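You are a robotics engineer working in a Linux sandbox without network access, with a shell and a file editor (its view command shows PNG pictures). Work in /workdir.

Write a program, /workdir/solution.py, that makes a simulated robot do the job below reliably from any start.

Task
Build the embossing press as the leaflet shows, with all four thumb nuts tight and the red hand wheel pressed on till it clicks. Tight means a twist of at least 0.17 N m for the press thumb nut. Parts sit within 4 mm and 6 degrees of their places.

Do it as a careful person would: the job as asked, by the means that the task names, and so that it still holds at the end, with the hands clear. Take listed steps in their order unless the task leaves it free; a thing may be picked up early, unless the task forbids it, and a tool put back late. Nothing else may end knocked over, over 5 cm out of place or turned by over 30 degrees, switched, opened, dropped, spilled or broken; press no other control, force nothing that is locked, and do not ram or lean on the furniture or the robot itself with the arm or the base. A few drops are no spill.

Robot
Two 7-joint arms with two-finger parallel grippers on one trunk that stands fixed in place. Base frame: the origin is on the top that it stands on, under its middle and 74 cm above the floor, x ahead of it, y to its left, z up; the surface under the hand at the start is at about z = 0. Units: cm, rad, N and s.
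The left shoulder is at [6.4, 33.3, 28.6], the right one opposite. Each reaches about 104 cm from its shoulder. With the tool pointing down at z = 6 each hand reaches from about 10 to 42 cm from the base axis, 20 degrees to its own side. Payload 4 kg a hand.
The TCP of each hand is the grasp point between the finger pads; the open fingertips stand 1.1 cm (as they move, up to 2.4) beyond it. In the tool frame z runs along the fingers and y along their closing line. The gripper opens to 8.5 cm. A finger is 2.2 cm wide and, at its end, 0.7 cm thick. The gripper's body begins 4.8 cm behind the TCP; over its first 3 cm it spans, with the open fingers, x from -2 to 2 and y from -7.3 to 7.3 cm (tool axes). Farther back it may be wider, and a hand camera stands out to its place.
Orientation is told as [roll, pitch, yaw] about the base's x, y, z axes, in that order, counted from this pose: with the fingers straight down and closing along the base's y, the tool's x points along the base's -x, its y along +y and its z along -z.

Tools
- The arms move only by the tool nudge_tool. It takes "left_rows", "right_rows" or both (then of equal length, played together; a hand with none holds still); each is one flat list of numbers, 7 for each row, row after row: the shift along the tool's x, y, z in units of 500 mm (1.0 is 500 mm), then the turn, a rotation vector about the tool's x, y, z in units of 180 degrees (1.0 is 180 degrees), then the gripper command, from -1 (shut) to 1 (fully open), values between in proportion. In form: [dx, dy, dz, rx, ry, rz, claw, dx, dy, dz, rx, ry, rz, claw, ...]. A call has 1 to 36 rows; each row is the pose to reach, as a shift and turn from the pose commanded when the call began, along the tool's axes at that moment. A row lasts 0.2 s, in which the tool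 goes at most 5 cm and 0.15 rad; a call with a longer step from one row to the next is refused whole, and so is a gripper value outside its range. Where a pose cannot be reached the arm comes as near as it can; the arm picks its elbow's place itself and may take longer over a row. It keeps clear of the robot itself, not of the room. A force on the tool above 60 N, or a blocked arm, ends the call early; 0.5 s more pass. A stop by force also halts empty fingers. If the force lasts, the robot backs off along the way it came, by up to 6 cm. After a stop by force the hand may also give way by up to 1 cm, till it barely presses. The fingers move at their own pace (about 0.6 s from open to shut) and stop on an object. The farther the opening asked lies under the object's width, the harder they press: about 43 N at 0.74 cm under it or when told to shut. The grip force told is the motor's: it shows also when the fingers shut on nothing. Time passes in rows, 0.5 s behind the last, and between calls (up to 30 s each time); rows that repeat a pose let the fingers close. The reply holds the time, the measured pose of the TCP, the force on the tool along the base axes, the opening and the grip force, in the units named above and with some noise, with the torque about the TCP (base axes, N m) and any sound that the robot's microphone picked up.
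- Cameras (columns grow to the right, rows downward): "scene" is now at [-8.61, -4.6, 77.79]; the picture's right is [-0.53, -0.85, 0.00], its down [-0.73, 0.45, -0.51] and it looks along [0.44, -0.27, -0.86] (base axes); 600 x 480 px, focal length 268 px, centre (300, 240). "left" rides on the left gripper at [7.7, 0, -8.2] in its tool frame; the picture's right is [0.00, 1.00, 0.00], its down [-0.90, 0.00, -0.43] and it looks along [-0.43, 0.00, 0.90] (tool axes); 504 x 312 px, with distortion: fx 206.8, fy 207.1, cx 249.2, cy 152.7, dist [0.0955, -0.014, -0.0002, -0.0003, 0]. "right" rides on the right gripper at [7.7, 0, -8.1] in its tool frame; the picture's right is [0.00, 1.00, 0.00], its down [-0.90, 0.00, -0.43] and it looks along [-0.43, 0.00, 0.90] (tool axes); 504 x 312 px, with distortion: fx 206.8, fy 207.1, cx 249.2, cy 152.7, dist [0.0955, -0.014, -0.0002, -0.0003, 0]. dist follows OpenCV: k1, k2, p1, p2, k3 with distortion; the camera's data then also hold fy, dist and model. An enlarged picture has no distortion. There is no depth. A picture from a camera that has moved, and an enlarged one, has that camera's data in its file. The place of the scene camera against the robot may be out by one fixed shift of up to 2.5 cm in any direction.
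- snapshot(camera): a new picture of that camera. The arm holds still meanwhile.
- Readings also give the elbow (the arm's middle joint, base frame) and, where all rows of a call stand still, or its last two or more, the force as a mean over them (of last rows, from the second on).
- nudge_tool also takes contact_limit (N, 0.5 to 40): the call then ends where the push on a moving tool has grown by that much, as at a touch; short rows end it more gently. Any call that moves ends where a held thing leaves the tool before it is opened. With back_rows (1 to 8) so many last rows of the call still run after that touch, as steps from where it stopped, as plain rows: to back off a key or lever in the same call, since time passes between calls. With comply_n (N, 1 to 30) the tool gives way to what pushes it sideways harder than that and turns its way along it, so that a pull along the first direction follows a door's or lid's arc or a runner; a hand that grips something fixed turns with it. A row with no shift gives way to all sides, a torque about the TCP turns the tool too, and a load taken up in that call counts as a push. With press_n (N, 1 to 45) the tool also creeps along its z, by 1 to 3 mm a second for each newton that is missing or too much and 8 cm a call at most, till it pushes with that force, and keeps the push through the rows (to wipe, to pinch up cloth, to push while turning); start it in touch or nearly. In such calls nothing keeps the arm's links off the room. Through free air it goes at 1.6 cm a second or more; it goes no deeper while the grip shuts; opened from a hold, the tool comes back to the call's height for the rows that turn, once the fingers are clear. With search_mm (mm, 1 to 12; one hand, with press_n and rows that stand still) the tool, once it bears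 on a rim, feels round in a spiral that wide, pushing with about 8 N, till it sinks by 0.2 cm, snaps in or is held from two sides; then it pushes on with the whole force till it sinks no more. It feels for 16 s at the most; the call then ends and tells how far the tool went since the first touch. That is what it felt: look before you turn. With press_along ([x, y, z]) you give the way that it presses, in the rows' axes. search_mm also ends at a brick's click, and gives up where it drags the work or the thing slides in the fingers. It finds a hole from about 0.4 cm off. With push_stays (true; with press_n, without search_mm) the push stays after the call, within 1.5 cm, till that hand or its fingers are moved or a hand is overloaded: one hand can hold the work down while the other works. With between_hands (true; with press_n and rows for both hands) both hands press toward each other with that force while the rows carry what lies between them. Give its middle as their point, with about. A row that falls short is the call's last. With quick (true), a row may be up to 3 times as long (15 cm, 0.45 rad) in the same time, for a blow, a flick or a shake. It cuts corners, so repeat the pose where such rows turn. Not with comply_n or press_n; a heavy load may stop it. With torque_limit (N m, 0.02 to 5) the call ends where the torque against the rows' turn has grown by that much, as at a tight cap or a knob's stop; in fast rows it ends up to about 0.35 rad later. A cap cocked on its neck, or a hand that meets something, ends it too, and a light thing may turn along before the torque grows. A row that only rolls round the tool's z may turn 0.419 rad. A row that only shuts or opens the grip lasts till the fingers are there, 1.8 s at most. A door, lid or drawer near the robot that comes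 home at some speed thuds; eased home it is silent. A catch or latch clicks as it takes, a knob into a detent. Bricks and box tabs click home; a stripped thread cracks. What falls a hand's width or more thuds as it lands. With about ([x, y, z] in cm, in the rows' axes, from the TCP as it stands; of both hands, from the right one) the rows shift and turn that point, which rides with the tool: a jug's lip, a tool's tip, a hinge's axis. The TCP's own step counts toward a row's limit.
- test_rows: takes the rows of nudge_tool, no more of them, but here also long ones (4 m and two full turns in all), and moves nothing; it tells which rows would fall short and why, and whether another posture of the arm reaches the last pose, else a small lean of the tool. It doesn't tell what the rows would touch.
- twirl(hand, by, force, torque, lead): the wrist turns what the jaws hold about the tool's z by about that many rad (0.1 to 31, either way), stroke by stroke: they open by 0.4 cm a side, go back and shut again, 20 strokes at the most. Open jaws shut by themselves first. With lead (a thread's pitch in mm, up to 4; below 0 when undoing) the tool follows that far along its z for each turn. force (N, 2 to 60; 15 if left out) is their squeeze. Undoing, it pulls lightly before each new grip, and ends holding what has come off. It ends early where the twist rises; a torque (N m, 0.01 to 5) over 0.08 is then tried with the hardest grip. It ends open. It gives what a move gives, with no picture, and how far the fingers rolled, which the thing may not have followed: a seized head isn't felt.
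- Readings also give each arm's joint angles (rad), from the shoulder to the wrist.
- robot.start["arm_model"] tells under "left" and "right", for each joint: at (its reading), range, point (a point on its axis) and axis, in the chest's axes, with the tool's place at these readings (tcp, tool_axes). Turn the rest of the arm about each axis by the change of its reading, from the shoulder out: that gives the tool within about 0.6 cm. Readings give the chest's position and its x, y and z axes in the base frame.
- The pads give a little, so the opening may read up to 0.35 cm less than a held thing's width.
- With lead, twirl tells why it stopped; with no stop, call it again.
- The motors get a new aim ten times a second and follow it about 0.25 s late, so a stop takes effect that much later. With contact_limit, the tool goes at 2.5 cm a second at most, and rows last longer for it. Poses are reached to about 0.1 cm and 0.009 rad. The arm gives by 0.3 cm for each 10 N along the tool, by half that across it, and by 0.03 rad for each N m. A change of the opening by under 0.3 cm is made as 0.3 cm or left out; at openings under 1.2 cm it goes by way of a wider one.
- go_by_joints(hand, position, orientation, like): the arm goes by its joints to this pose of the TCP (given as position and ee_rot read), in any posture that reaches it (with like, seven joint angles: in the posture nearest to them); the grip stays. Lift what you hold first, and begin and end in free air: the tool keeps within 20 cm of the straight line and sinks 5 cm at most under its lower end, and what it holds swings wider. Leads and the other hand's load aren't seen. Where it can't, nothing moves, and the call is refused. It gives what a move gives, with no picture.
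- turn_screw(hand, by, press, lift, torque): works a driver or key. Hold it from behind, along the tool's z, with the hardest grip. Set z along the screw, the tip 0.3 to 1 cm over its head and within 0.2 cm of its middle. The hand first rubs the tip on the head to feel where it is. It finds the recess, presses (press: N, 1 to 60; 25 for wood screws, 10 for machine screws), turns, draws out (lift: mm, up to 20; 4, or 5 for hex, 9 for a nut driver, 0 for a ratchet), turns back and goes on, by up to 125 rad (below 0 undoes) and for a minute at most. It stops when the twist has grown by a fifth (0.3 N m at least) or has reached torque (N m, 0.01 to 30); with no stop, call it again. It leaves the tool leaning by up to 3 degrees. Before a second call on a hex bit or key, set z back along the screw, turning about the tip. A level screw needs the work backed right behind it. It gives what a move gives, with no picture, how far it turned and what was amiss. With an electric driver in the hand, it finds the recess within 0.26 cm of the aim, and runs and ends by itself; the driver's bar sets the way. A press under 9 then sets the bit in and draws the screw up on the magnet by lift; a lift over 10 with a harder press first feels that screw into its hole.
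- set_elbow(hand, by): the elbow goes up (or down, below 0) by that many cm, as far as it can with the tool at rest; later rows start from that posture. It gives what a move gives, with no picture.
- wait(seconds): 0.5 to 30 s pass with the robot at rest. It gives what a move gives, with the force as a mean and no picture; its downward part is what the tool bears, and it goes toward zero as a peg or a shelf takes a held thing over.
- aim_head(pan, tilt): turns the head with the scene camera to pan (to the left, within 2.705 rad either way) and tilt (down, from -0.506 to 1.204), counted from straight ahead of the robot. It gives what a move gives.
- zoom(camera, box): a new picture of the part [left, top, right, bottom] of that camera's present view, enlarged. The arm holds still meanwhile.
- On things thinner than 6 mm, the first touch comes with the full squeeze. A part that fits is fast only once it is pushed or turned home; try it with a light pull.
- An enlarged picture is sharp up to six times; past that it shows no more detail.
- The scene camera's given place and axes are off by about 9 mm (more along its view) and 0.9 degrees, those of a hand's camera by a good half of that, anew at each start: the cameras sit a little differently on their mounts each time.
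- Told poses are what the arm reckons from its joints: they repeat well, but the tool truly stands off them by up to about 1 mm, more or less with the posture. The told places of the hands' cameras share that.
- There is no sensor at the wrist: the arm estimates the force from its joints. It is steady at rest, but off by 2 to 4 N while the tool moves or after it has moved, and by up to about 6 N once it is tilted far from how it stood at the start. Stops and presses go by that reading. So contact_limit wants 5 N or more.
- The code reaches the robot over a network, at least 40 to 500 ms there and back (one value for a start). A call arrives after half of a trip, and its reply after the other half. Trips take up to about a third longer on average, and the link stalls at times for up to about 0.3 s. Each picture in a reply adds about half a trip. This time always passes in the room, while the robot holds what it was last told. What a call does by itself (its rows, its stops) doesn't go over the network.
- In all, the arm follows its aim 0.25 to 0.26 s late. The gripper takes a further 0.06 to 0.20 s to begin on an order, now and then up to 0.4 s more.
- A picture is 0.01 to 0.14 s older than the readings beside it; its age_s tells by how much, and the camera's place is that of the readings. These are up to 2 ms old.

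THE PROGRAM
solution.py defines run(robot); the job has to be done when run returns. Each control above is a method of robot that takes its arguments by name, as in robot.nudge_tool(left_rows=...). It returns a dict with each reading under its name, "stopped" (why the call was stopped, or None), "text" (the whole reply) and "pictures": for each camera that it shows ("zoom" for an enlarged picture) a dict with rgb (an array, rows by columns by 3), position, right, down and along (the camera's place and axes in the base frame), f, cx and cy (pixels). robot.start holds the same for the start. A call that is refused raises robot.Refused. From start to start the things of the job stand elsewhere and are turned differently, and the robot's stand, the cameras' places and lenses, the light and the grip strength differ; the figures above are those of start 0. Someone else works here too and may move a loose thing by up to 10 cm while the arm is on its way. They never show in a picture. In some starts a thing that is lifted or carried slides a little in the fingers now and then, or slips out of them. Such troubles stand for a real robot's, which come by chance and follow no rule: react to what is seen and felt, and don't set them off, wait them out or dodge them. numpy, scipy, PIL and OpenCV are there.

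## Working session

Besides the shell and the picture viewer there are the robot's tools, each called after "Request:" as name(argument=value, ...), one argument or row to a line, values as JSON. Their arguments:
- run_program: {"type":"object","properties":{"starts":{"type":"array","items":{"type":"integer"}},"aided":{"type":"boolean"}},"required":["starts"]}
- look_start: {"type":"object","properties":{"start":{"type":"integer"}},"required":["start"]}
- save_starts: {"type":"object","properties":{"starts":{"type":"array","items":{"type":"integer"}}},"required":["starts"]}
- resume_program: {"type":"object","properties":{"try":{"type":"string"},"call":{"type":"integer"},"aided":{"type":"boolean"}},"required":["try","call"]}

Start 0 reads:
time: 0.0
left_position: [45.33, -7.88, 32.07]
left_ee_rot: [0.0, 0.0, 0.0]
left_wrist_force: [0.0, 0.0, 0.0]
left_ft_torque: [0.0, 0.0, 0.0]
left_grip_width: 8.53
left_gripper_force: 0.2
left_joint angles: [0.895, 0.646, 0.215, 0.906, -0.129, 1.602, 2.414]
left_elbow: [22.28, 13.52, 62.11]
right_position: [20.71, -78.17, 27.74]
right_ee_rot: [0.0, 0.0, 0.0]
right_wrist_force: [0.0, 0.0, 0.0]
right_ft_torque: [0.0, 0.0, 0.0]
right_grip_width: 8.53
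right_gripper_force: 0.2
right_joint angles: [-1.028, 0.428, 0.354, 1.428, -0.15, 1.314, -1.751]
right_elbow: [14.59, -48.4, 66.81]
chest position: [0.0, -0.0, 28.59]
chest axes: [[1.0, -0.0002, 0.0], [0.0002, 1.0, 0.0], [0.0, 0.0, 1.0]]
head pan, tilt: [-0.557, 1.031]
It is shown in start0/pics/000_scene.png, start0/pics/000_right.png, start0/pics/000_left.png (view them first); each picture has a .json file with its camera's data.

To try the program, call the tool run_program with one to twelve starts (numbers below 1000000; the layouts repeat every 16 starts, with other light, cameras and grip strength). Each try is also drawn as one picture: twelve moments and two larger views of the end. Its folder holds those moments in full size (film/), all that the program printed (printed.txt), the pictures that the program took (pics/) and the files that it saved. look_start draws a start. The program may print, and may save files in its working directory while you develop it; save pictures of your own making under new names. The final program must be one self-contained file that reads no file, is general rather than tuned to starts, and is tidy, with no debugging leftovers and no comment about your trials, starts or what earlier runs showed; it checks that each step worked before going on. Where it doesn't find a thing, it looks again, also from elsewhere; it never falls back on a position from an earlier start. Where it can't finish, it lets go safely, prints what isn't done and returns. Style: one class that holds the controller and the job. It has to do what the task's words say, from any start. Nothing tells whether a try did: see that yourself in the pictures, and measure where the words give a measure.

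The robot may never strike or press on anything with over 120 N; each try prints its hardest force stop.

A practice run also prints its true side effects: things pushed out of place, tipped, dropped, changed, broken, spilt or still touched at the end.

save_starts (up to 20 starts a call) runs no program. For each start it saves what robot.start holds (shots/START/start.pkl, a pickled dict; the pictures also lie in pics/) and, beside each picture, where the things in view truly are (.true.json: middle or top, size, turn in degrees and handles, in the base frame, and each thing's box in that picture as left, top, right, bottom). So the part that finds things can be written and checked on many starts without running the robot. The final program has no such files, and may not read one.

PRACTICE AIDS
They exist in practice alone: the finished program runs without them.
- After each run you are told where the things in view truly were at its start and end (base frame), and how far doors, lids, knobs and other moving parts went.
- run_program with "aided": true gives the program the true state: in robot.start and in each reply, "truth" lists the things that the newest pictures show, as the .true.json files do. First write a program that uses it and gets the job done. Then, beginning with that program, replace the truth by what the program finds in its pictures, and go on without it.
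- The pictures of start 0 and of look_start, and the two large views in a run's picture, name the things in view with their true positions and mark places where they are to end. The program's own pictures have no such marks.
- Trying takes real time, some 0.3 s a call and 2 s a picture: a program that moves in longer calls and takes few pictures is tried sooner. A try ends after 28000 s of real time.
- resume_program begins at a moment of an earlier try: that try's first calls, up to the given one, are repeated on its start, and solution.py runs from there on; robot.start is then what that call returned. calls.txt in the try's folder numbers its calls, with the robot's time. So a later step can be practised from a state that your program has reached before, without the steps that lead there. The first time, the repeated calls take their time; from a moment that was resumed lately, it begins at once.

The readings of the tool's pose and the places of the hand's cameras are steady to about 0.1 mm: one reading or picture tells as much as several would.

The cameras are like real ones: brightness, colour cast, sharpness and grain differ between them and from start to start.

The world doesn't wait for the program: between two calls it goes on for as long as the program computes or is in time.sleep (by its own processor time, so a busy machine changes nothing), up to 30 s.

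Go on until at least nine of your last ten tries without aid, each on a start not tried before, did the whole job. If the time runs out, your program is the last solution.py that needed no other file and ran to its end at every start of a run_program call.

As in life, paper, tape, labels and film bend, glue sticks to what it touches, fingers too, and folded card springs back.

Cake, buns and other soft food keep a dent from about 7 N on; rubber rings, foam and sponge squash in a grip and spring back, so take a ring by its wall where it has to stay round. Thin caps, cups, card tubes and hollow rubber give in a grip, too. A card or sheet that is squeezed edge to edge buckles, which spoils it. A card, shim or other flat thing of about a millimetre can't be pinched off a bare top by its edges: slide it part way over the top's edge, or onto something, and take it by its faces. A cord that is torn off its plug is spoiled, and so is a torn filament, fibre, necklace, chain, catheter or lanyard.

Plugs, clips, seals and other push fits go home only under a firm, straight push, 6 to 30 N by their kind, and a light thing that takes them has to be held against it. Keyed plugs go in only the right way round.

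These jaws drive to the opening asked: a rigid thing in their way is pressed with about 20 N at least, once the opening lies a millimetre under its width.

```bash
cd /workdir; ls -laR . | head -50; nproc; free -g; python3 -c "import sys,cv2,scipy,numpy;print(sys.version,cv2.__version__,scipy.__version__,numpy.__version__)"
```

```text
.:
total 16
drwxr-xr-x  4 agent agent 4096 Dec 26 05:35 .
drwxr-xr-x 22 root  root  4096 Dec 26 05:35 ..
drwxr-xr-x  2 agent agent 4096 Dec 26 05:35 pics
drwxr-xr-x  3 agent agent 4096 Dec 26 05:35 start0

./pics:
total 8
drwxr-xr-x 2 agent agent 4096 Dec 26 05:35 .
drwxr-xr-x 4 agent agent 4096 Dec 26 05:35 ..

./start0:
total 12
drwxr-xr-x 3 agent agent 4096 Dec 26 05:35 .
drwxr-xr-x 4 agent agent 4096 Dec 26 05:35 ..
drwxr-xr-x 2 agent agent 4096 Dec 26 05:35 pics

./start0/pics:
total 880
drwxr-xr-x 2 agent agent   4096 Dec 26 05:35 .
drwxr-xr-x 3 agent agent   4096 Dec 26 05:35 ..
-rw-r--r-- 1 agent agent    268 Jan  1  1970 000_left.json
-rw-r--r-- 1 agent agent 213512 Jan  1  1970 000_left.png
-rw-r--r-- 1 agent agent    271 Jan  1  1970 000_right.json
-rw-r--r-- 1 agent agent 211038 Jan  1  1970 000_right.png
-rw-r--r-- 1 agent agent    195 Jan  1  1970 000_scene.json
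-rw-r--r-- 1 agent agent 448025 Jan  1  1970 000_scene.png
2
               total        used        free      shared  buff/cache   available
Mem:               3           0           3           0           0           3
Swap:              0           0           0
3.13.15 (main, Aug  5 2026, 12:25:43) [GCC 15.3.0] 4.12.0 1.16.1 2.3.5
```

View /workdir/start0/pics/000_scene.png

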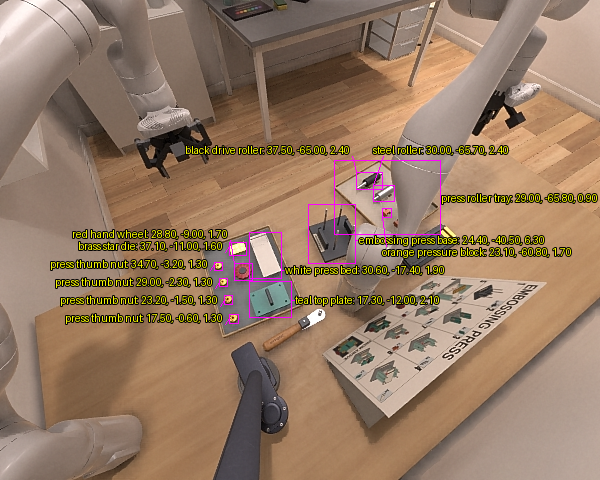

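View /workdir/start0/pics/000_right.png

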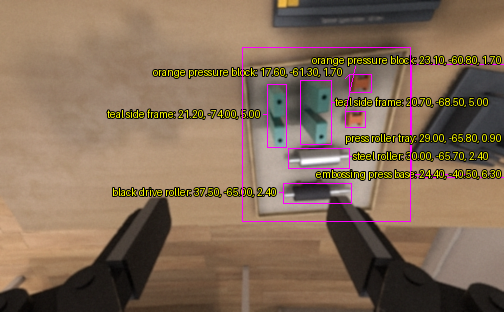

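View /workdir/start0/pics/000_left.png

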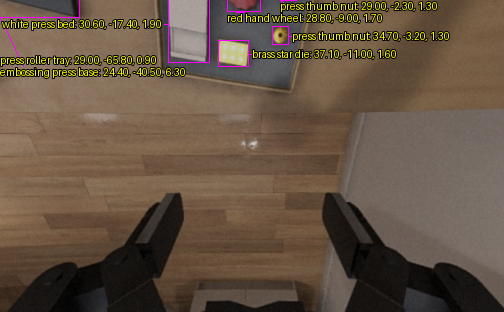

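Request:
save_starts(
  starts=[0,1,2,3,4,5,6,7,8,9,10,11,12,13,14,15],
)

```text
shots/0: start.pkl, pics/000_scene.true.json, pics/000_right.true.json, pics/000_left.true.json
shots/1: start.pkl, pics/000_scene.true.json, pics/000_right.true.json, pics/000_left.true.json
shots/2: start.pkl, pics/000_scene.true.json, pics/000_right.true.json, pics/000_left.true.json
shots/3: start.pkl, pics/000_scene.true.json, pics/000_right.true.json, pics/000_left.true.json
shots/4: start.pkl, pics/000_scene.true.json, pics/000_right.true.json, pics/000_left.true.json
shots/5: start.pkl, pics/000_scene.true.json, pics/000_right.true.json, pics/000_left.true.json
shots/6: start.pkl, pics/000_scene.true.json, pics/000_right.true.json, pics/000_left.true.json
shots/7: start.pkl, pics/000_scene.true.json, pics/000_right.true.json, pics/000_left.true.json
shots/8: start.pkl, pics/000_scene.true.json, pics/000_right.true.json, pics/000_left.true.json
shots/9: start.pkl, pics/000_scene.true.json, pics/000_right.true.json, pics/000_left.true.json
shots/10: start.pkl, pics/000_scene.true.json, pics/000_right.true.json, pics/000_left.true.json
shots/11: start.pkl, pics/000_scene.true.json, pics/000_right.true.json, pics/000_left.true.json
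shots/12: start.pkl, pics/000_scene.true.json, pics/000_right.true.json, pics/000_left.true.json
shots/13: start.pkl, pics/000_scene.true.json, pics/000_right.true.json, pics/000_left.true.json
shots/14: start.pkl, pics/000_scene.true.json, pics/000_right.true.json, pics/000_left.true.json
shots/15: start.pkl, pics/000_scene.true.json, pics/000_right.true.json, pics/000_left.true.json
```

```bash
cd /workdir; cat start0/pics/*.json
```

```text
{"position": [37.6, -7.89, 40.15], "right": [0.002, 1.0, -0.0], "down": [0.9028, -0.0017, 0.4301], "along": [0.4301, -0.0008, -0.9028], "f": 206.8, "cx": 249.2, "cy": 152.7, "fy": 207.1, "dist": [0.0955, -0.014, -0.0002, -0.0003, 0], "model": "radial", "age_s": 0.106}{"position": [13.07, -78.18, 35.97], "right": [0.0021, 1.0, 0.0002], "down": [0.9024, -0.0021, 0.4309], "along": [0.4309, -0.0007, -0.9024], "f": 206.8, "cx": 249.2, "cy": 152.7, "fy": 207.1, "dist": [0.0955, -0.014, -0.0002, -0.0003, 0], "model": "radial", "age_s": 0.1}{"position": [-8.61, -4.6, 77.79], "right": [-0.5292, -0.8485, 0.0], "down": [-0.7283, 0.4542, -0.5132], "along": [0.4354, -0.2716, -0.8583], "f": 268.3, "cx": 300.0, "cy": 240.0, "age_s": 0.105}
```

```bash
cd /workdir; ls shots/0/pics; python3 -c "
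import pickle,json
s=pickle.load(open('shots/0/start.pkl','rb'))
for k,v in s.items():
    if k=='pictures':
        for c,p in v.items(): print(c,{a:(b if a!='rgb' else b.shape) for a,b in p.items()})
    else: print(k,repr(v))
"; cat shots/0/pics/000_scene.true.json; echo; cat shots/0/pics/000_right.true.json
```

```text
000_left.json
000_left.png
000_left.true.json
000_right.json
000_right.png
000_right.true.json
000_scene.json
000_scene.png
000_scene.true.json
stopped None
text 'time: 0.0\nleft_position: [45.33, -7.88, 32.07]\nleft_ee_rot: [0.0, 0.0, 0.0]\nleft_wrist_force: [0.0, 0.0, 0.0]\nleft_ft_torque: [0.0, 0.0, 0.0]\nleft_grip_width: 8.53\nleft_gripper_force: 0.2\nleft_joint angles: [0.895, 0.646, 0.215, 0.906, -0.129, 1.602, 2.414]\nleft_elbow: [22.28, 13.52, 62.11]\nright_position: [20.71, -78.17, 27.74]\nright_ee_rot: [0.0, 0.0, 0.0]\nright_wrist_force: [0.0, 0.0, 0.0]\nright_ft_torque: [0.0, 0.0, 0.0]\nright_grip_width: 8.53\nright_gripper_force: 0.2\nright_joint angles: [-1.028, 0.428, 0.354, 1.428, -0.15, 1.314, -1.751]\nright_elbow: [14.59, -48.4, 66.81]\nchest position: [0.0, -0.0, 28.59]\nchest axes: [[1.0, -0.0002, 0.0], [0.0002, 1.0, 0.0], [0.0, 0.0, 1.0]]\nhead pan, tilt: [-0.557, 1.031]'
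time 0.0
left_position [45.33, -7.88, 32.07]
left_ee_rot [0.0, 0.0, 0.0]
left_wrist_force [0.0, 0.0, 0.0]
left_ft_torque [0.0, 0.0, 0.0]
left_grip_width 8.53
left_gripper_force 0.2
left_joint angles [0.895, 0.646, 0.215, 0.906, -0.129, 1.602, 2.414]
left_elbow [22.28, 13.52, 62.11]
right_position [20.71, -78.17, 27.74]
right_ee_rot [0.0, 0.0, 0.0]
right_wrist_force [0.0, 0.0, 0.0]
right_ft_torque [0.0, 0.0, 0.0]
right_grip_width 8.53
right_gripper_force 0.2
right_joint angles [-1.028, 0.428, 0.354, 1.428, -0.15, 1.314, -1.751]
right_elbow [14.59, -48.4, 66.81]
chest position [0.0, -0.0, 28.59]
chest axes [[1.0, -0.0002, 0.0], [0.0002, 1.0, 0.0], [0.0, 0.0, 1.0]]
head pan, tilt [-0.557, 1.031]
scene {'position': array([-8.61, -4.6 , 77.79]), 'right': array([-0.5292, -0.8485,  0.    ]), 'down': array([-0.7283,  0.4542, -0.5132]), 'along': array([ 0.4354, -0.2716, -0.8583]), 'f': 268.3, 'cx': 300.0, 'cy': 240.0, 'age_s': 0.105, 'rgb': (480, 600, 3)}
right {'position': array([ 13.07, -78.18,  35.97]), 'right': array([2.1e-03, 1.0e+00, 2.0e-04]), 'down': array([ 0.9024, -0.0021,  0.4309]), 'along': array([ 4.309e-01, -7.000e-04, -9.024e-01]), 'f': 206.8, 'cx': 249.2, 'cy': 152.7, 'fy': 207.1, 'dist': array([ 0.0955, -0.014 , -0.0002, -0.0003,  0.    ]), 'model': 'radial', 'age_s': 0.1, 'rgb': (312, 504, 3)}
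left {'position': array([37.6 , -7.89, 40.15]), 'right': array([ 0.002,  1.   , -0.   ]), 'down': array([ 0.9028, -0.0017,  0.4301]), 'along': array([ 4.301e-01, -8.000e-04, -9.028e-01]), 'f': 206.8, 'cx': 249.2, 'cy': 152.7, 'fy': 207.1, 'dist': array([ 0.0955, -0.014 , -0.0002, -0.0003,  0.    ]), 'model': 'radial', 'age_s': 0.106, 'rgb': (312, 504, 3)}
arm_model {'left': {'at': [0.89535, 0.64525, 0.21398, 0.90548, -0.12863, 1.60186, 2.41431], 'range': [[-3.05433, 3.05433], [-2.19911, 2.19911], [-3.05433, 3.05433], [0.03491, 2.53073], [-3.05433, 3.05433], [-2.04204, 2.04204], [-3.05433, 3.05433]], 'point': [[6.0, 33.0, -12.83], [6.42, 33.34, 0.0], [14.83, 23.86, 16.81], [22.32, 13.51, 33.54], [37.46, -0.81, 34.1], [45.36, -7.87, 34.43], [45.34, -7.88, 17.68]], 'axis': [[0.0, 0.0, -1.0], [0.7804, 0.6252, 0.0], [0.376, -0.4693, 0.799], [0.6565, 0.7434, 0.1277], [0.7466, -0.6646, 0.0309], [0.6649, 0.7469, -0.0004], [-0.0004, -0.0002, -1.0]], 'slides': [False, False, False, False, False, False, False], 'tcp': [45.33, -7.88, 3.48], 'tool_axes': [[-1.0, 0.0001, 0.0005], [0.0001, 1.0, -0.0002], [-0.0004, -0.0002, -1.0]]}, 'right': {'at': [-1.0273, 0.42708, 0.355, 1.42733, -0.14975, 1.31336, -1.75057], 'range': [[-3.05433, 3.05433], [-2.19911, 2.19911], [-3.05433, 3.05433], [0.03491, 2.53073], [-3.05433, 3.05433], [-2.04204, 2.04204], [-3.05433, 3.05433]], 'point': [[6.0, -33.0, -12.83], [5.54, -33.28, 0.0], [9.5, -41.07, 19.15], [14.62, -48.39, 38.21], [18.84, -68.09, 32.82], [20.69, -78.16, 30.12], [20.72, -78.16, 13.38]], 'axis': [[0.0, 0.0, 1.0], [0.8559, 0.5171, 0.0], [-0.2142, 0.3546, -0.9102], [0.9661, 0.2141, -0.144], [-0.1729, 0.9515, 0.2543], [0.9839, 0.1787, 0.0004], [-0.0004, 0.0002, 1.0]], 'slides': [False, False, False, False, False, False, False], 'tcp': [20.72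, -78.17, -0.83], 'tool_axes': [[-1.0, 0.0001, -0.0004], [0.0001, 1.0, -0.0002], [0.0004, -0.0002, -1.0]]}}
{"time_s": 0.0, "things": [{"name": "embossing press base", "centre": [24.4, -40.5, 6.3], "size": [14.4, 14.0, 12.6], "yaw": 169.0, "tilt": 0, "foot_top_z": [0.0, 12.6], "box": [308, 204, 355, 263]}, {"name": "teal side frame", "centre": [21.2, -74.0, 5.0], "size": [1.4, 7.2, 8.8], "yaw": 95.0, "tilt": 0, "foot_top_z": [0.6, 9.4]}, {"name": "orange pressure block", "centre": [17.6, -61.3, 1.7], "size": [2.1, 2.2, 2.2], "yaw": 95.0, "tilt": 0, "foot_top_z": [0.6, 2.8]}, {"name": "teal side frame", "centre": [20.7, -68.5, 5.0], "size": [1.4, 7.2, 8.8], "yaw": 95.0, "tilt": 0, "foot_top_z": [0.6, 9.4]}, {"name": "orange pressure block", "centre": [23.1, -60.8, 1.7], "size": [2.1, 2.2, 2.2], "yaw": 95.0, "tilt": 0, "foot_top_z": [0.6, 2.8], "box": [382, 208, 391, 217]}, {"name": "steel roller", "centre": [30.0, -65.7, 2.4], "size": [3.0, 3.0, 10.4], "yaw": 111.0, "tilt": 90, "foot_top_z": [0.9, 3.9], "box": [373, 185, 394, 201]}, {"name": "black drive roller", "centre": [37.5, -65.0, 2.4], "size": [3.0, 3.0, 12.6], "yaw": -95.0, "tilt": 90, "foot_top_z": [0.9, 3.9], "box": [356, 172, 382, 189]}, {"name": "white press bed", "centre": [30.6, -17.4, 1.9], "size": [5.6, 15.0, 1.0], "yaw": 81.0, "tilt": 0, "foot_top_z": [1.4, 2.4], "box": [249, 232, 281, 278]}, {"name": "brass star die", "centre": [37.1, -11.0, 1.6], "size": [4.8, 3.2, 0.4], "yaw": 81.0, "tilt": 0, "foot_top_z": [1.4, 1.9], "box": [229, 242, 246, 255]}, {"name": "teal top plate", "centre": [17.3, -12.0, 2.1], "size": [10.4, 7.4, 3.0], "yaw": 81.0, "tilt": 0, "foot_top_z": [0.6, 3.6], "box": [249, 281, 291, 317]}, {"name": "press thumb nut", "centre": [17.5, -0.6, 1.3], "size": [2.4, 2.4, 1.4], "yaw": 81.0,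 "tilt": 0, "foot_top_z": [0.6, 2.0], "box": [229, 314, 238, 323]}, {"name": "press thumb nut", "centre": [23.2, -1.5, 1.3], "size": [2.4, 2.4, 1.4], "yaw": 81.0, "tilt": 0, "foot_top_z": [0.6, 2.0], "box": [224, 295, 232, 304]}, {"name": "press thumb nut", "centre": [29.0, -2.3, 1.3], "size": [2.4, 2.4, 1.4], "yaw": 81.0, "tilt": 0, "foot_top_z": [0.6, 2.0], "box": [219, 278, 227, 286]}, {"name": "press thumb nut", "centre": [34.7, -3.2, 1.3], "size": [2.4, 2.4, 1.4], "yaw": 81.0, "tilt": 0, "foot_top_z": [0.6, 2.0], "box": [214, 262, 222, 270]}, {"name": "red hand wheel", "centre": [28.8, -9.0, 1.7], "size": [5.2, 5.2, 2.2], "yaw": 81.0, "tilt": 0, "foot_top_z": [0.6, 2.8], "box": [234, 263, 252, 280]}, {"name": "press roller tray", "centre": [29.0, -65.8, 0.9], "size": [24.0, 30.0, 1.8], "yaw": 95.0, "tilt": 0, "foot_top_z": [0.0, 1.8], "box": [334, 160, 440, 234]}]}
{"time_s": 0.0, "things": [{"name": "embossing press base", "centre": [24.4, -40.5, 6.3], "size": [14.4, 14.0, 12.6], "yaw": 169.0, "tilt": 0, "foot_top_z": [0.0, 12.6], "box": [411, 64, 525, 177]}, {"name": "teal side frame", "centre": [21.2, -74.0, 5.0], "size": [1.4, 7.2, 8.8], "yaw": 95.0, "tilt": 0, "foot_top_z": [0.6, 9.4], "box": [267, 84, 286, 147]}, {"name": "orange pressure block", "centre": [17.6, -61.3, 1.7], "size": [2.1, 2.2, 2.2], "yaw": 95.0, "tilt": 0, "foot_top_z": [0.6, 2.8], "box": [349, 74, 371, 92]}, {"name": "teal side frame", "centre": [20.7, -68.5, 5.0], "size": [1.4, 7.2, 8.8], "yaw": 95.0, "tilt": 0, "foot_top_z": [0.6, 9.4], "box": [300, 80, 331, 144]}, {"name": "orange pressure block", "centre": [23.1, -60.8, 1.7], "size": [2.1, 2.2, 2.2], "yaw": 95.0, "tilt": 0, "foot_top_z": [0.6, 2.8], "box": [345, 111, 365, 127]}, {"name": "steel roller", "centre": [30.0, -65.7, 2.4], "size":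 [3.0, 3.0, 10.4], "yaw": 111.0, "tilt": 90, "foot_top_z": [0.9, 3.9], "box": [288, 148, 349, 168]}, {"name": "black drive roller", "centre": [37.5, -65.0, 2.4], "size": [3.0, 3.0, 12.6], "yaw": -95.0, "tilt": 90, "foot_top_z": [0.9, 3.9], "box": [283, 183, 351, 203]}, {"name": "white press bed", "centre": [30.6, -17.4, 1.9], "size": [5.6, 15.0, 1.0], "yaw": 81.0, "tilt": 0, "foot_top_z": [1.4, 2.4]}, {"name": "brass star die", "centre": [37.1, -11.0, 1.6], "size": [4.8, 3.2, 0.4], "yaw": 81.0, "tilt": 0, "foot_top_z": [1.4, 1.9]}, {"name": "teal top plate", "centre": [17.3, -12.0, 2.1], "size": [10.4, 7.4, 3.0], "yaw": 81.0, "tilt": 0, "foot_top_z": [0.6, 3.6]}, {"name": "press thumb nut", "centre": [17.5, -0.6, 1.3], "size": [2.4, 2.4, 1.4], "yaw": 81.0, "tilt": 0, "foot_top_z": [0.6, 2.0]}, {"name": "press thumb nut", "centre": [23.2, -1.5, 1.3], "size": [2.4, 2.4, 1.4], "yaw": 81.0, "tilt": 0, "foot_top_z": [0.6, 2.0]}, {"name": "press thumb nut", "centre": [29.0, -2.3, 1.3], "size": [2.4, 2.4, 1.4], "yaw": 81.0, "tilt": 0, "foot_top_z": [0.6, 2.0]}, {"name": "press thumb nut", "centre": [34.7, -3.2, 1.3], "size": [2.4, 2.4, 1.4], "yaw": 81.0, "tilt": 0, "foot_top_z": [0.6, 2.0]}, {"name": "red hand wheel", "centre": [28.8, -9.0, 1.7], "size": [5.2, 5.2, 2.2], "yaw": 81.0, "tilt": 0, "foot_top_z": [0.6, 2.8]}, {"name": "press roller tray", "centre": [29.0, -65.8, 0.9], "size": [24.0, 30.0, 1.8], "yaw": 95.0, "tilt": 0, "foot_top_z": [0.0, 1.8], "box": [242, 47, 410, 221]}]}
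```

```bash
cd /workdir; mkdir -p dev; cat > dev/mont.py <<'E'
import sys,cv2,numpy as np
def mont(files,out,cols=4,scale=1.0,label=True):
    ims=[cv2.imread(f) if isinstance(f,str) else f for f in files]
    ims=[cv2.resize(i,None,fx=scale,fy=scale,interpolation=cv2.INTER_CUBIC if scale>1 else cv2.INTER_AREA) for i in ims]
    h=max(i.shape[0] for i in ims);w=max(i.shape[1] for i in ims)
    rows=(len(ims)+cols-1)//cols
    M=np.zeros((rows*h,cols*w,3),np.uint8)
    for k,i in enumerate(ims):
        i=i.copy()
        if label and isinstance(files[k],str): cv2.putText(i,files[k][-34:],(3,12),0,0.4,(0,255,255),1)
        M[k//cols*h:k//cols*h+i.shape[0],k%cols*w:k%cols*w+i.shape[1]]=i
    cv2.imwrite(out,M)
if __name__=='__main__':
    mont(sys.argv[4:],sys.argv[1],int(sys.argv[2]),float(sys.argv[3]))
E
python3 dev/mont.py dev/m.png 3 1 shots/{0,1,2,3,4,5}/pics/000_scene.png; python3 dev/mont.py dev/m2.png 4 0.8 shots/{6,7,8,9,10,11,12,13,14,15}/pics/000_scene.png
python3 - <<'E'
import pickle,json
for i in range(16):
    s=pickle.load(open(f'/workdir/shots/{i}/start.pkl','rb'))
    t=json.load(open(f'/workdir/shots/{i}/pics/000_scene.true.json'))['things']
    print(i,s['left_position'],s['right_position'],s['head pan, tilt'],s['chest position'])
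    print('   ',[(x['name'].split()[-1],x['centre'][:2],x['yaw']) for x in t if x['name'] in('embossing press base','press roller tray','teal top plate','white press bed')], set(x['name'] for x in t)-set(x['name'] for x in json.load(open(f'/workdir/shots/0/pics/000_scene.true.json'))['things']))
E
```

```text
0 [45.33, -7.88, 32.07] [20.71, -78.17, 27.74] [-0.557, 1.031] [0.0, -0.0, 28.59]
    [('base', [24.4, -40.5], 169.0), ('bed', [30.6, -17.4], 81.0), ('plate', [17.3, -12.0], 81.0), ('tray', [29.0, -65.8], 95.0)] set()
1 [37.2, -5.71, 25.39] [20.65, -78.12, 24.98] [-0.834, 1.018] [-0.0, 0.02, 28.57]
    [('base', [24.5, -36.4], 22.0), ('bed', [28.9, -16.5], 89.0), ('plate', [14.9, -13.0], 89.0)] {'press bed tray'}
2 [54.37, -0.43, 29.1] [40.94, -63.09, 32.37] [-0.665, 1.033] [0.02, -0.01, 28.57]
    [('base', [27.7, -37.7], -103.0), ('bed', [33.3, -16.0], 87.0), ('plate', [19.5, -12.1], 87.0), ('tray', [28.2, -63.4], 87.0)] {'press bed tray'}
3 [37.51, -2.4, 27.41] [20.67, -78.17, 26.17] [-0.756, 0.937] [-0.0, 0.0, 28.6]
    [('base', [26.6, -41.2], 107.0), ('bed', [32.7, -21.9], 91.0), ('plate', [18.6, -18.9], 91.0), ('tray', [30.0, -65.0], 90.0)] set()
4 [42.7, 64.15, 28.67] [37.35, 4.73, 35.16] [0.326, 1.021] [-0.01, 0.02, 28.58]
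    [('base', [43.8, 25.0], 83.0), ('bed', [61.3, 37.9], 47.0), ('plate', [53.2, 49.8], 47.0)] {'roller handle'}
5 [53.85, -7.25, 29.45] [20.99, -78.13, 26.18] [-0.588, 1.086] [0.0, -0.02, 28.58]
    [('base', [23.4, -39.9], -55.0), ('bed', [29.7, -17.6], 89.0), ('plate', [15.7, -14.2], 89.0), ('tray', [30.7, -66.2], 88.0)] set()
6 [54.2, -3.9, 30.65] [20.99, -78.11, 25.69] [-0.789, 1.086] [-0.02, -0.0, 28.58]
    [('base', [27.0, -36.4], -101.0), ('bed', [33.5, -19.2], 96.0), ('plate', [19.2, -17.3], 96.0), ('tray', [30.8, -65.4], 93.0)] set()
7 [45.08, -9.15, 27.83] [16.89, -66.22, 32.51] [-0.571, 1.021] [-0.01, -0.0, 28.59]
    [('base', [25.4, -37.3], 154.0), ('bed', [34.4, -16.4], 89.0), ('plate', [20.5, -12.7], 89.0)] {'press bed tray'}
8 [54.06, -5.1, 30.2] [20.84, -78.17, 26.05] [-0.902, 1.026] [-0.0, -0.0, 28.58]
    [('base', [29.4, -38.7], -132.0), ('bed', [35.4, -19.4], 90.0), ('plate', [21.4, -16.2], 90.0), ('tray', [29.2, -63.0], 88.0)] set()
9 [54.31, -3.29, 32.16] [16.89, -66.28, 33.15] [-0.747, 1.114] [0.01, -0.0, 28.58]
    [('base', [20.5, -39.2], -14.0), ('bed', [33.8, -19.1], 98.0), ('plate', [19.5, -17.7], 98.0)] {'iron type holder'}
10 [37.62, -0.61, 25.8] [16.77, -66.31, 31.21] [-0.646, 1.052] [-0.02, 0.0, 28.59]
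    [('base', [19.7, -40.4], 0.0), ('bed', [31.5, -20.6], 85.0), ('plate', [17.8, -16.1], 85.0)] {'press bed tray'}
11 [37.22, -5.58, 24.58] [17.0, -66.19, 31.91] [-0.935, 1.073] [-0.01, 0.0, 28.58]
    [('base', [23.9, -36.4], 126.0), ('bed', [31.3, -18.1], 92.0), ('plate', [17.2, -15.2], 92.0)] {'press bed tray'}
12 [45.32, -7.62, 34.08] [16.85, -66.25, 35.46] [-0.627, 1.031] [0.01, 0.01, 28.56]
    [('base', [24.7, -39.9], 32.0), ('bed', [31.1, -20.7], 83.0), ('plate', [17.6, -15.7], 83.0)] {'iron type holder'}
13 [54.3, -1.87, 34.47] [16.74, -66.21, 31.84] [-0.625, 0.92] [-0.01, 0.01, 28.59]
    [('base', [24.3, -38.6], -90.0), ('bed', [29.8, -19.4], 76.0), ('plate', [17.0, -12.7], 76.0)] {'iron type holder'}
14 [54.28, -2.41, 30.38] [40.77, -63.27, 28.57] [-0.668, 0.99] [-0.0, 0.01, 28.58]
    [('base', [23.7, -31.1], 165.0), ('bed', [39.8, -10.0], 94.0), ('plate', [25.6, -7.7], 94.0), ('tray', [33.5, -58.2], 97.0)] set()
15 [54.32, -2.31, 30.23] [40.68, -53.27, 27.68] [-0.562, 1.134] [-0.0, -0.02, 28.58]
    [('base', [32.1, -32.0], -154.0), ('bed', [37.3, -12.3], 95.0), ('plate', [23.0, -10.3], 95.0), ('tray', [33.1, -59.3], 91.0)] {'press bed tray'}
```

View /workdir/dev/m.png

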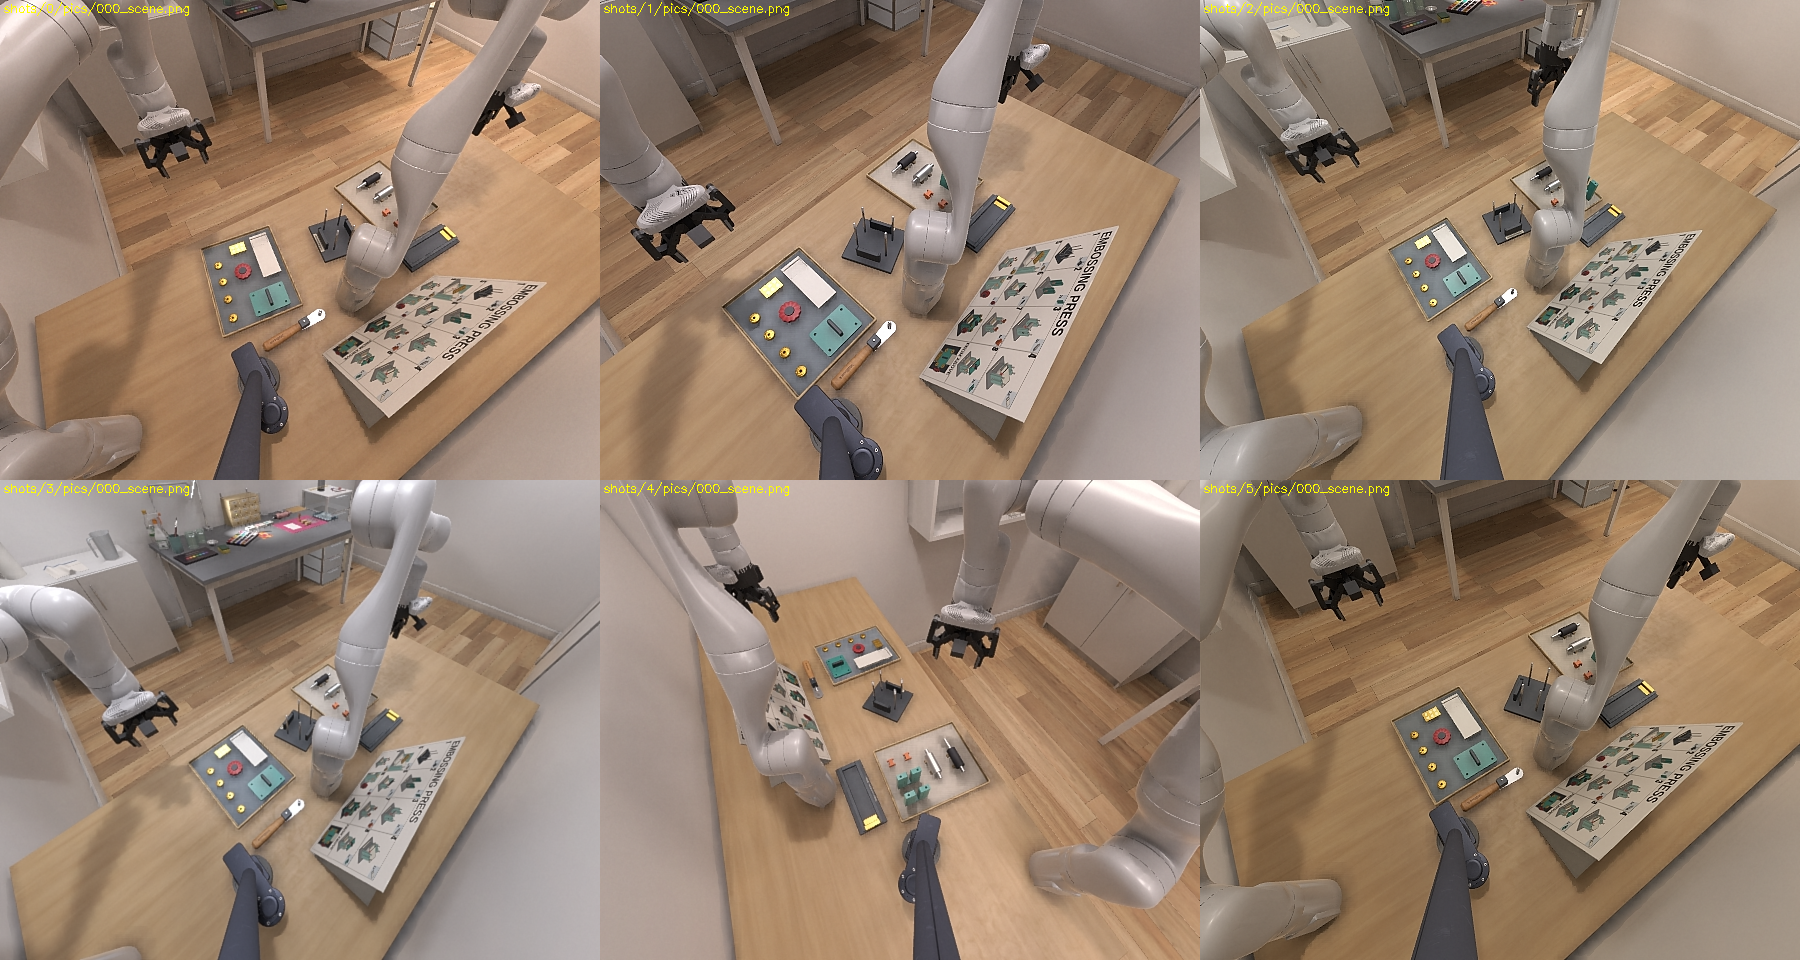

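View /workdir/dev/m2.png

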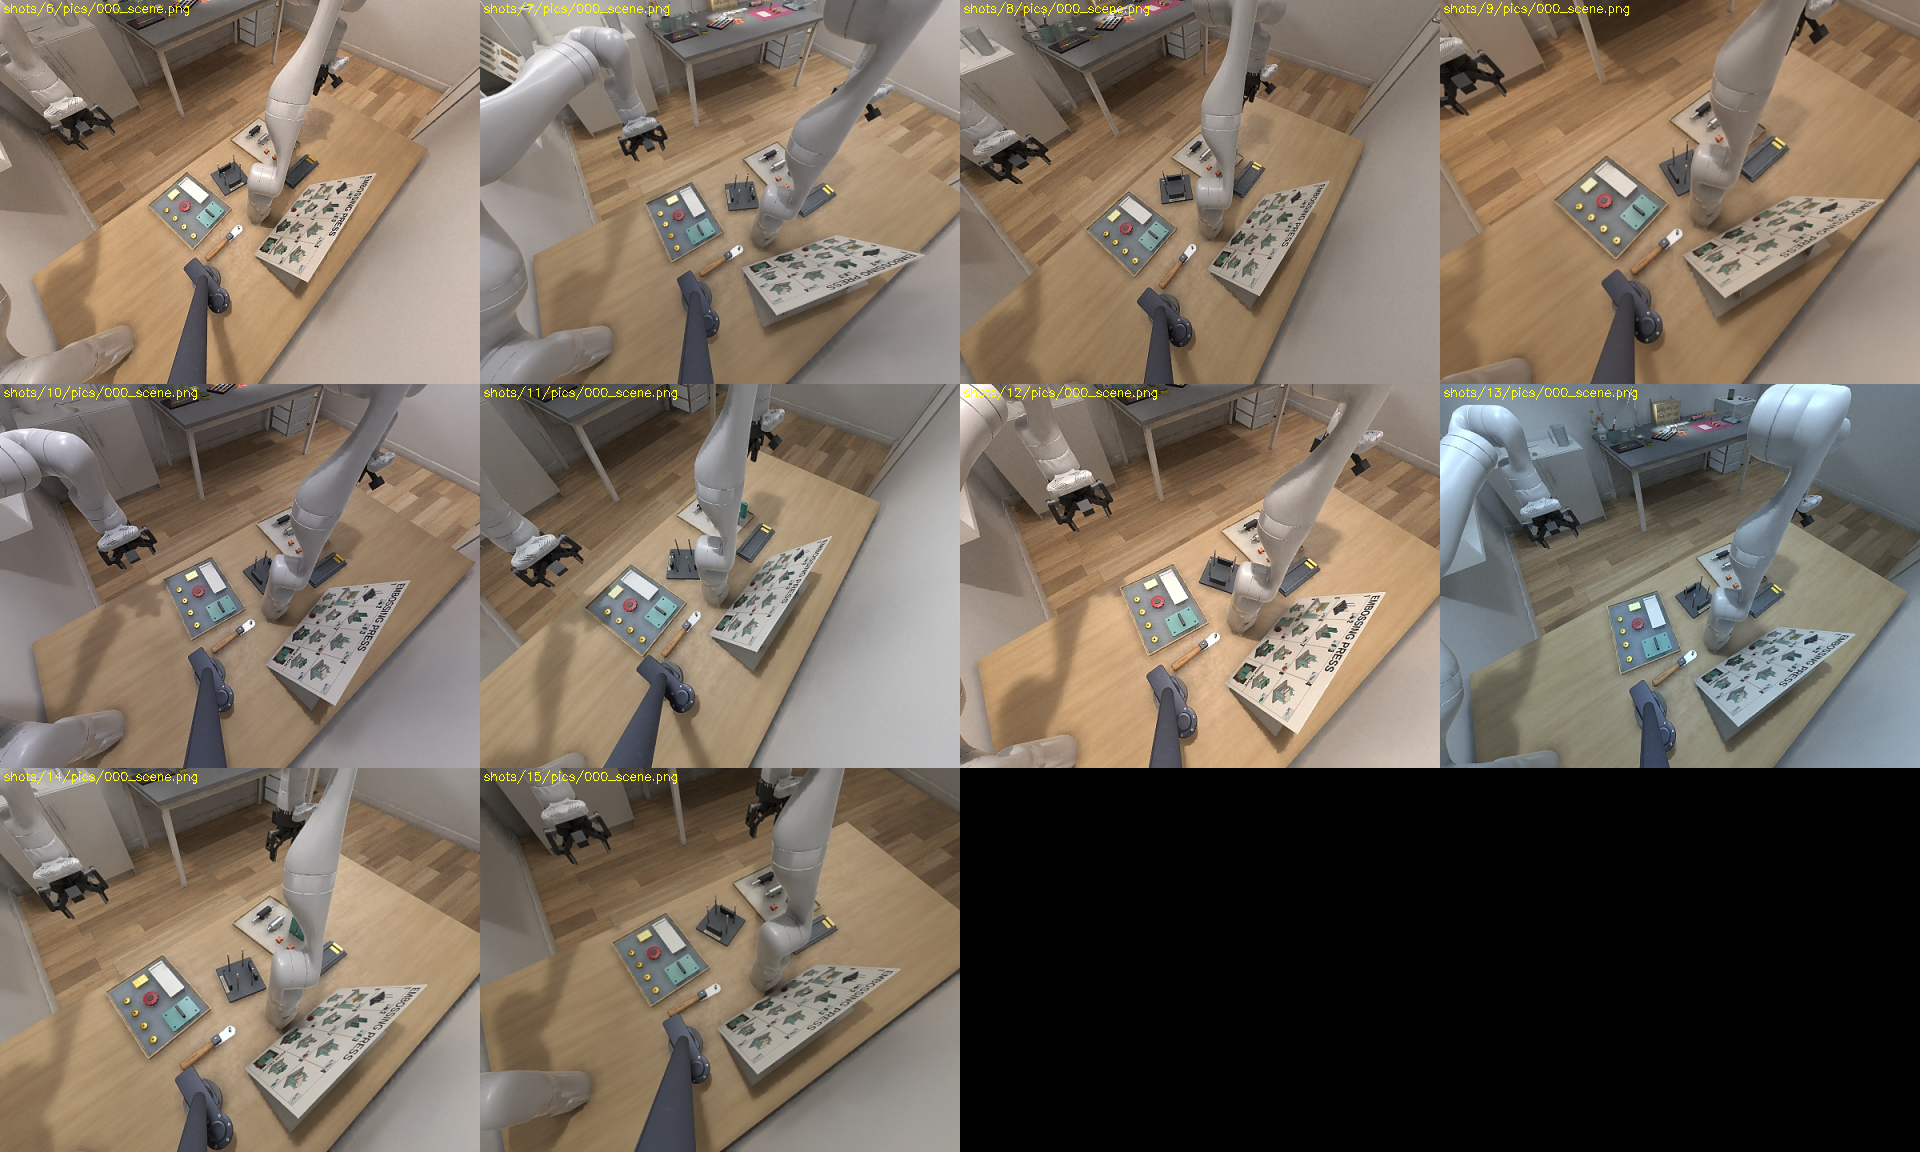

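```bash
cd /workdir; cat > solution.py <<'E'
import numpy as np
def run(robot):
    r=robot.zoom(camera="scene",box=[310,220,530,430])
    print(r['text']); print({k:(v if k!='rgb' else v.shape) for k,v in r['pictures']['zoom'].items()})
    for y in (230,290,350):
        for x in (315,385,440):
            r=robot.zoom(camera="scene",box=[x,y,x+100,y+80])
    r=robot.zoom(camera="scene",box=[225,205,325,285])
    r=robot.zoom(camera="scene",box=[260,130,360,210])
    r=robot.zoom(camera="scene",box=[120,240,280,400])
    print(dir(robot))
E
```

```text
(no output)
```

Request:
run_program(
  starts=[1],
)

```text
start 1: the program ran to its end; ended at 2 s after 13 calls; force stops 0; side effects: none; picture: runs/002_start1/film.png
truly, at the start (base frame, cm): embossing press base middle [24.5, -36.4, 6.3], turned 22.0 degrees; teal side frame middle [21.6, -72.8, 5.0], turned 91.0 degrees; orange pressure block middle [18.9, -59.8, 1.7], turned 91.0 degrees; teal side frame middle [21.5, -67.3, 5.0], turned 91.0 degrees; orange pressure block middle [24.4, -59.7, 1.7], turned 91.0 degrees; steel roller middle [31.0, -65.1, 2.4], turned 107.0 degrees; black drive roller middle [38.5, -64.9, 2.4], turned -99.0 degrees; white press bed middle [28.9, -16.5, 1.9], turned 89.0 degrees; brass star die middle [34.5, -9.3, 1.6], turned 89.0 degrees; teal top plate middle [14.9, -13.0, 2.1], turned 89.0 degrees; press thumb nut middle [13.6, -1.7, 1.3], turned 89.0 degrees; press thumb nut middle [19.4, -1.8, 1.3], turned 89.0 degrees; press thumb nut middle [25.2, -1.9, 1.3], turned 89.0 degrees; press thumb nut middle [31.0, -1.9, 1.3], turned 89.0 degrees; red hand wheel middle [26.0, -8.5, 1.7], turned 89.0 degrees; press bed tray middle [24.5, -9.7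, 0.8], turned 89.0 degrees
truly, at the end (base frame, cm): embossing press base middle [24.5, -36.4, 6.3], turned 22.0 degrees; teal side frame middle [21.6, -72.8, 5.0], turned 91.0 degrees; orange pressure block middle [18.9, -59.8, 1.7], turned 91.0 degrees; teal side frame middle [21.5, -67.3, 5.0], turned 91.0 degrees; orange pressure block middle [24.4, -59.7, 1.7], turned 91.0 degrees; steel roller middle [31.0, -65.1, 2.4], turned 107.0 degrees; black drive roller middle [38.5, -64.9, 2.4], turned -99.0 degrees; white press bed middle [28.9, -16.5, 1.9], turned 89.0 degrees; brass star die middle [34.5, -9.3, 1.6], turned 89.0 degrees; teal top plate middle [14.9, -13.0, 2.1], turned 89.0 degrees; press thumb nut middle [13.6, -1.7, 1.3], turned 89.0 degrees; press thumb nut middle [19.4, -1.8, 1.3], turned 89.0 degrees; press thumb nut middle [25.2, -1.9, 1.3], turned 89.0 degrees; press thumb nut middle [31.0, -1.9, 1.3], turned 89.0 degrees; red hand wheel middle [26.0, -8.5, 1.7], turned 89.0 degrees; press bed tray middle [24.5, -9.7, 0.8], turned 89.0 degrees
2.29 times; it has an f, cx and cy of its own
{'position': array([-10.07,  -6.55,  77.92]), 'right': array([-0.7414, -0.6711,  0.    ]), 'down': array([-0.5711,  0.6309, -0.5251]), 'along': array([ 0.3524, -0.3893, -0.851 ]), 'f': 709.6, 'cx': 25.7, 'cy': 45.7, 'age_s': 0.022, 'rgb': (480, 600, 3)}
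['Refused', '__class__', '__delattr__', '__dict__', '__dir__', '__doc__', '__eq__', '__firstlineno__', '__format__', '__ge__', '__getattr__', '__getattribute__', '__getstate__', '__gt__', '__hash__', '__init__', '__init_subclass__', '__le__', '__lt__', '__module__', '__ne__', '__new__', '__reduce__', '__reduce_ex__', '__repr__', '__setattr__', '__sizeof__', '__static_attributes__', '__str__', '__subclasshook__', '__weakref__', '_answer', '_n', 'start']
```

```bash
cd /workdir; ls -R runs/002_start1 | head -60; cat runs/002_start1/calls.txt; cat runs/002_start1/printed.txt
```

```text
runs/002_start1:
calls.txt
film
film.png
pics
printed.txt
solution.py

runs/002_start1/film:
00_0s.png
01_0s.png
02_0s.png
03_0s.png
04_0s.png
05_0s.png
06_2s.png
07_2s.png
08_2s.png
09_2s.png
10_2s.png
11_2s.png

runs/002_start1/pics:
000_left.json
000_left.png
000_right.json
000_right.png
000_scene.json
000_scene.png
001_zoom.json
001_zoom.png
002_zoom.json
002_zoom.png
003_zoom.json
003_zoom.png
004_zoom.json
004_zoom.png
005_zoom.json
005_zoom.png
006_zoom.json
006_zoom.png
007_zoom.json
007_zoom.png
008_zoom.json
008_zoom.png
009_zoom.json
009_zoom.png
010_zoom.json
010_zoom.png
011_zoom.json
011_zoom.png
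012_zoom.json
012_zoom.png
013_zoom.json
013_zoom.png
1 0.1 s zoom
2 0.2 s zoom
3 0.3 s zoom
4 0.4 s zoom
5 0.5 s zoom
6 0.7 s zoom
7 1.0 s zoom
8 1.1 s zoom
9 1.2 s zoom
10 1.3 s zoom
11 1.4 s zoom
12 1.5 s zoom
13 1.7 s zoom
2.29 times; it has an f, cx and cy of its own
{'position': array([-10.07,  -6.55,  77.92]), 'right': array([-0.7414, -0.6711,  0.    ]), 'down': array([-0.5711,  0.6309, -0.5251]), 'along': array([ 0.3524, -0.3893, -0.851 ]), 'f': 709.6, 'cx': 25.7, 'cy': 45.7, 'age_s': 0.022, 'rgb': (480, 600, 3)}
['Refused', '__class__', '__delattr__', '__dict__', '__dir__', '__doc__', '__eq__', '__firstlineno__', '__format__', '__ge__', '__getattr__', '__getattribute__', '__getstate__', '__gt__', '__hash__', '__init__', '__init_subclass__', '__le__', '__lt__', '__module__', '__ne__', '__new__', '__reduce__', '__reduce_ex__', '__repr__', '__setattr__', '__sizeof__', '__static_attributes__', '__str__', '__subclasshook__', '__weakref__', '_answer', '_n', 'start']
```

```bash
cd /workdir; cat > dev/leaf.py <<'E'
import cv2,json,numpy as np
P='runs/002_start1/pics/'
sc=json.load(open(P+'000_scene.json'))
# leaflet corners in scene px (top-left, top-right, bottom-right, bottom-left as read)
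src=np.float32([[518,227],[422,424],[320,379],[411,248]])
W,H=1800,1500
Hm=cv2.getPerspectiveTransform(src,np.float32([[20,20],[W-20,20],[W-20,H-20],[20,H-20]]))
acc=np.zeros((H,W,3));wt=np.zeros((H,W))
for i in range(1,11):
    c=json.load(open(P+f'{i:03d}_zoom.json'));im=cv2.imread(P+f'{i:03d}_zoom.png')
    s=sc['f']/c['f']
    A=np.array([[s,0,sc['cx']-s*c['cx']],[0,s,sc['cy']-s*c['cy']],[0,0,1]])
    M=Hm@A
    w=cv2.warpPerspective(im,M,(W,H),flags=cv2.INTER_CUBIC)
    m=np.ones(im.shape[:2],np.float32);m[:4]=0;m[-4:]=0;m[:,:4]=0;m[:,-4:]=0
    m=cv2.warpPerspective(m,M,(W,H))*(1e-4 if i==1 else 1)
    acc+=w*m[...,None];wt+=m
cv2.imwrite('dev/leaf.png',(acc/np.maximum(wt,1e-9)[...,None]).clip(0,255).astype(np.uint8))
E
python3 dev/leaf.py; python3 dev/mont.py dev/m.png 3 1 runs/002_start1/pics/01{1,2,3}_zoom.png
```

```text
(no output)
```

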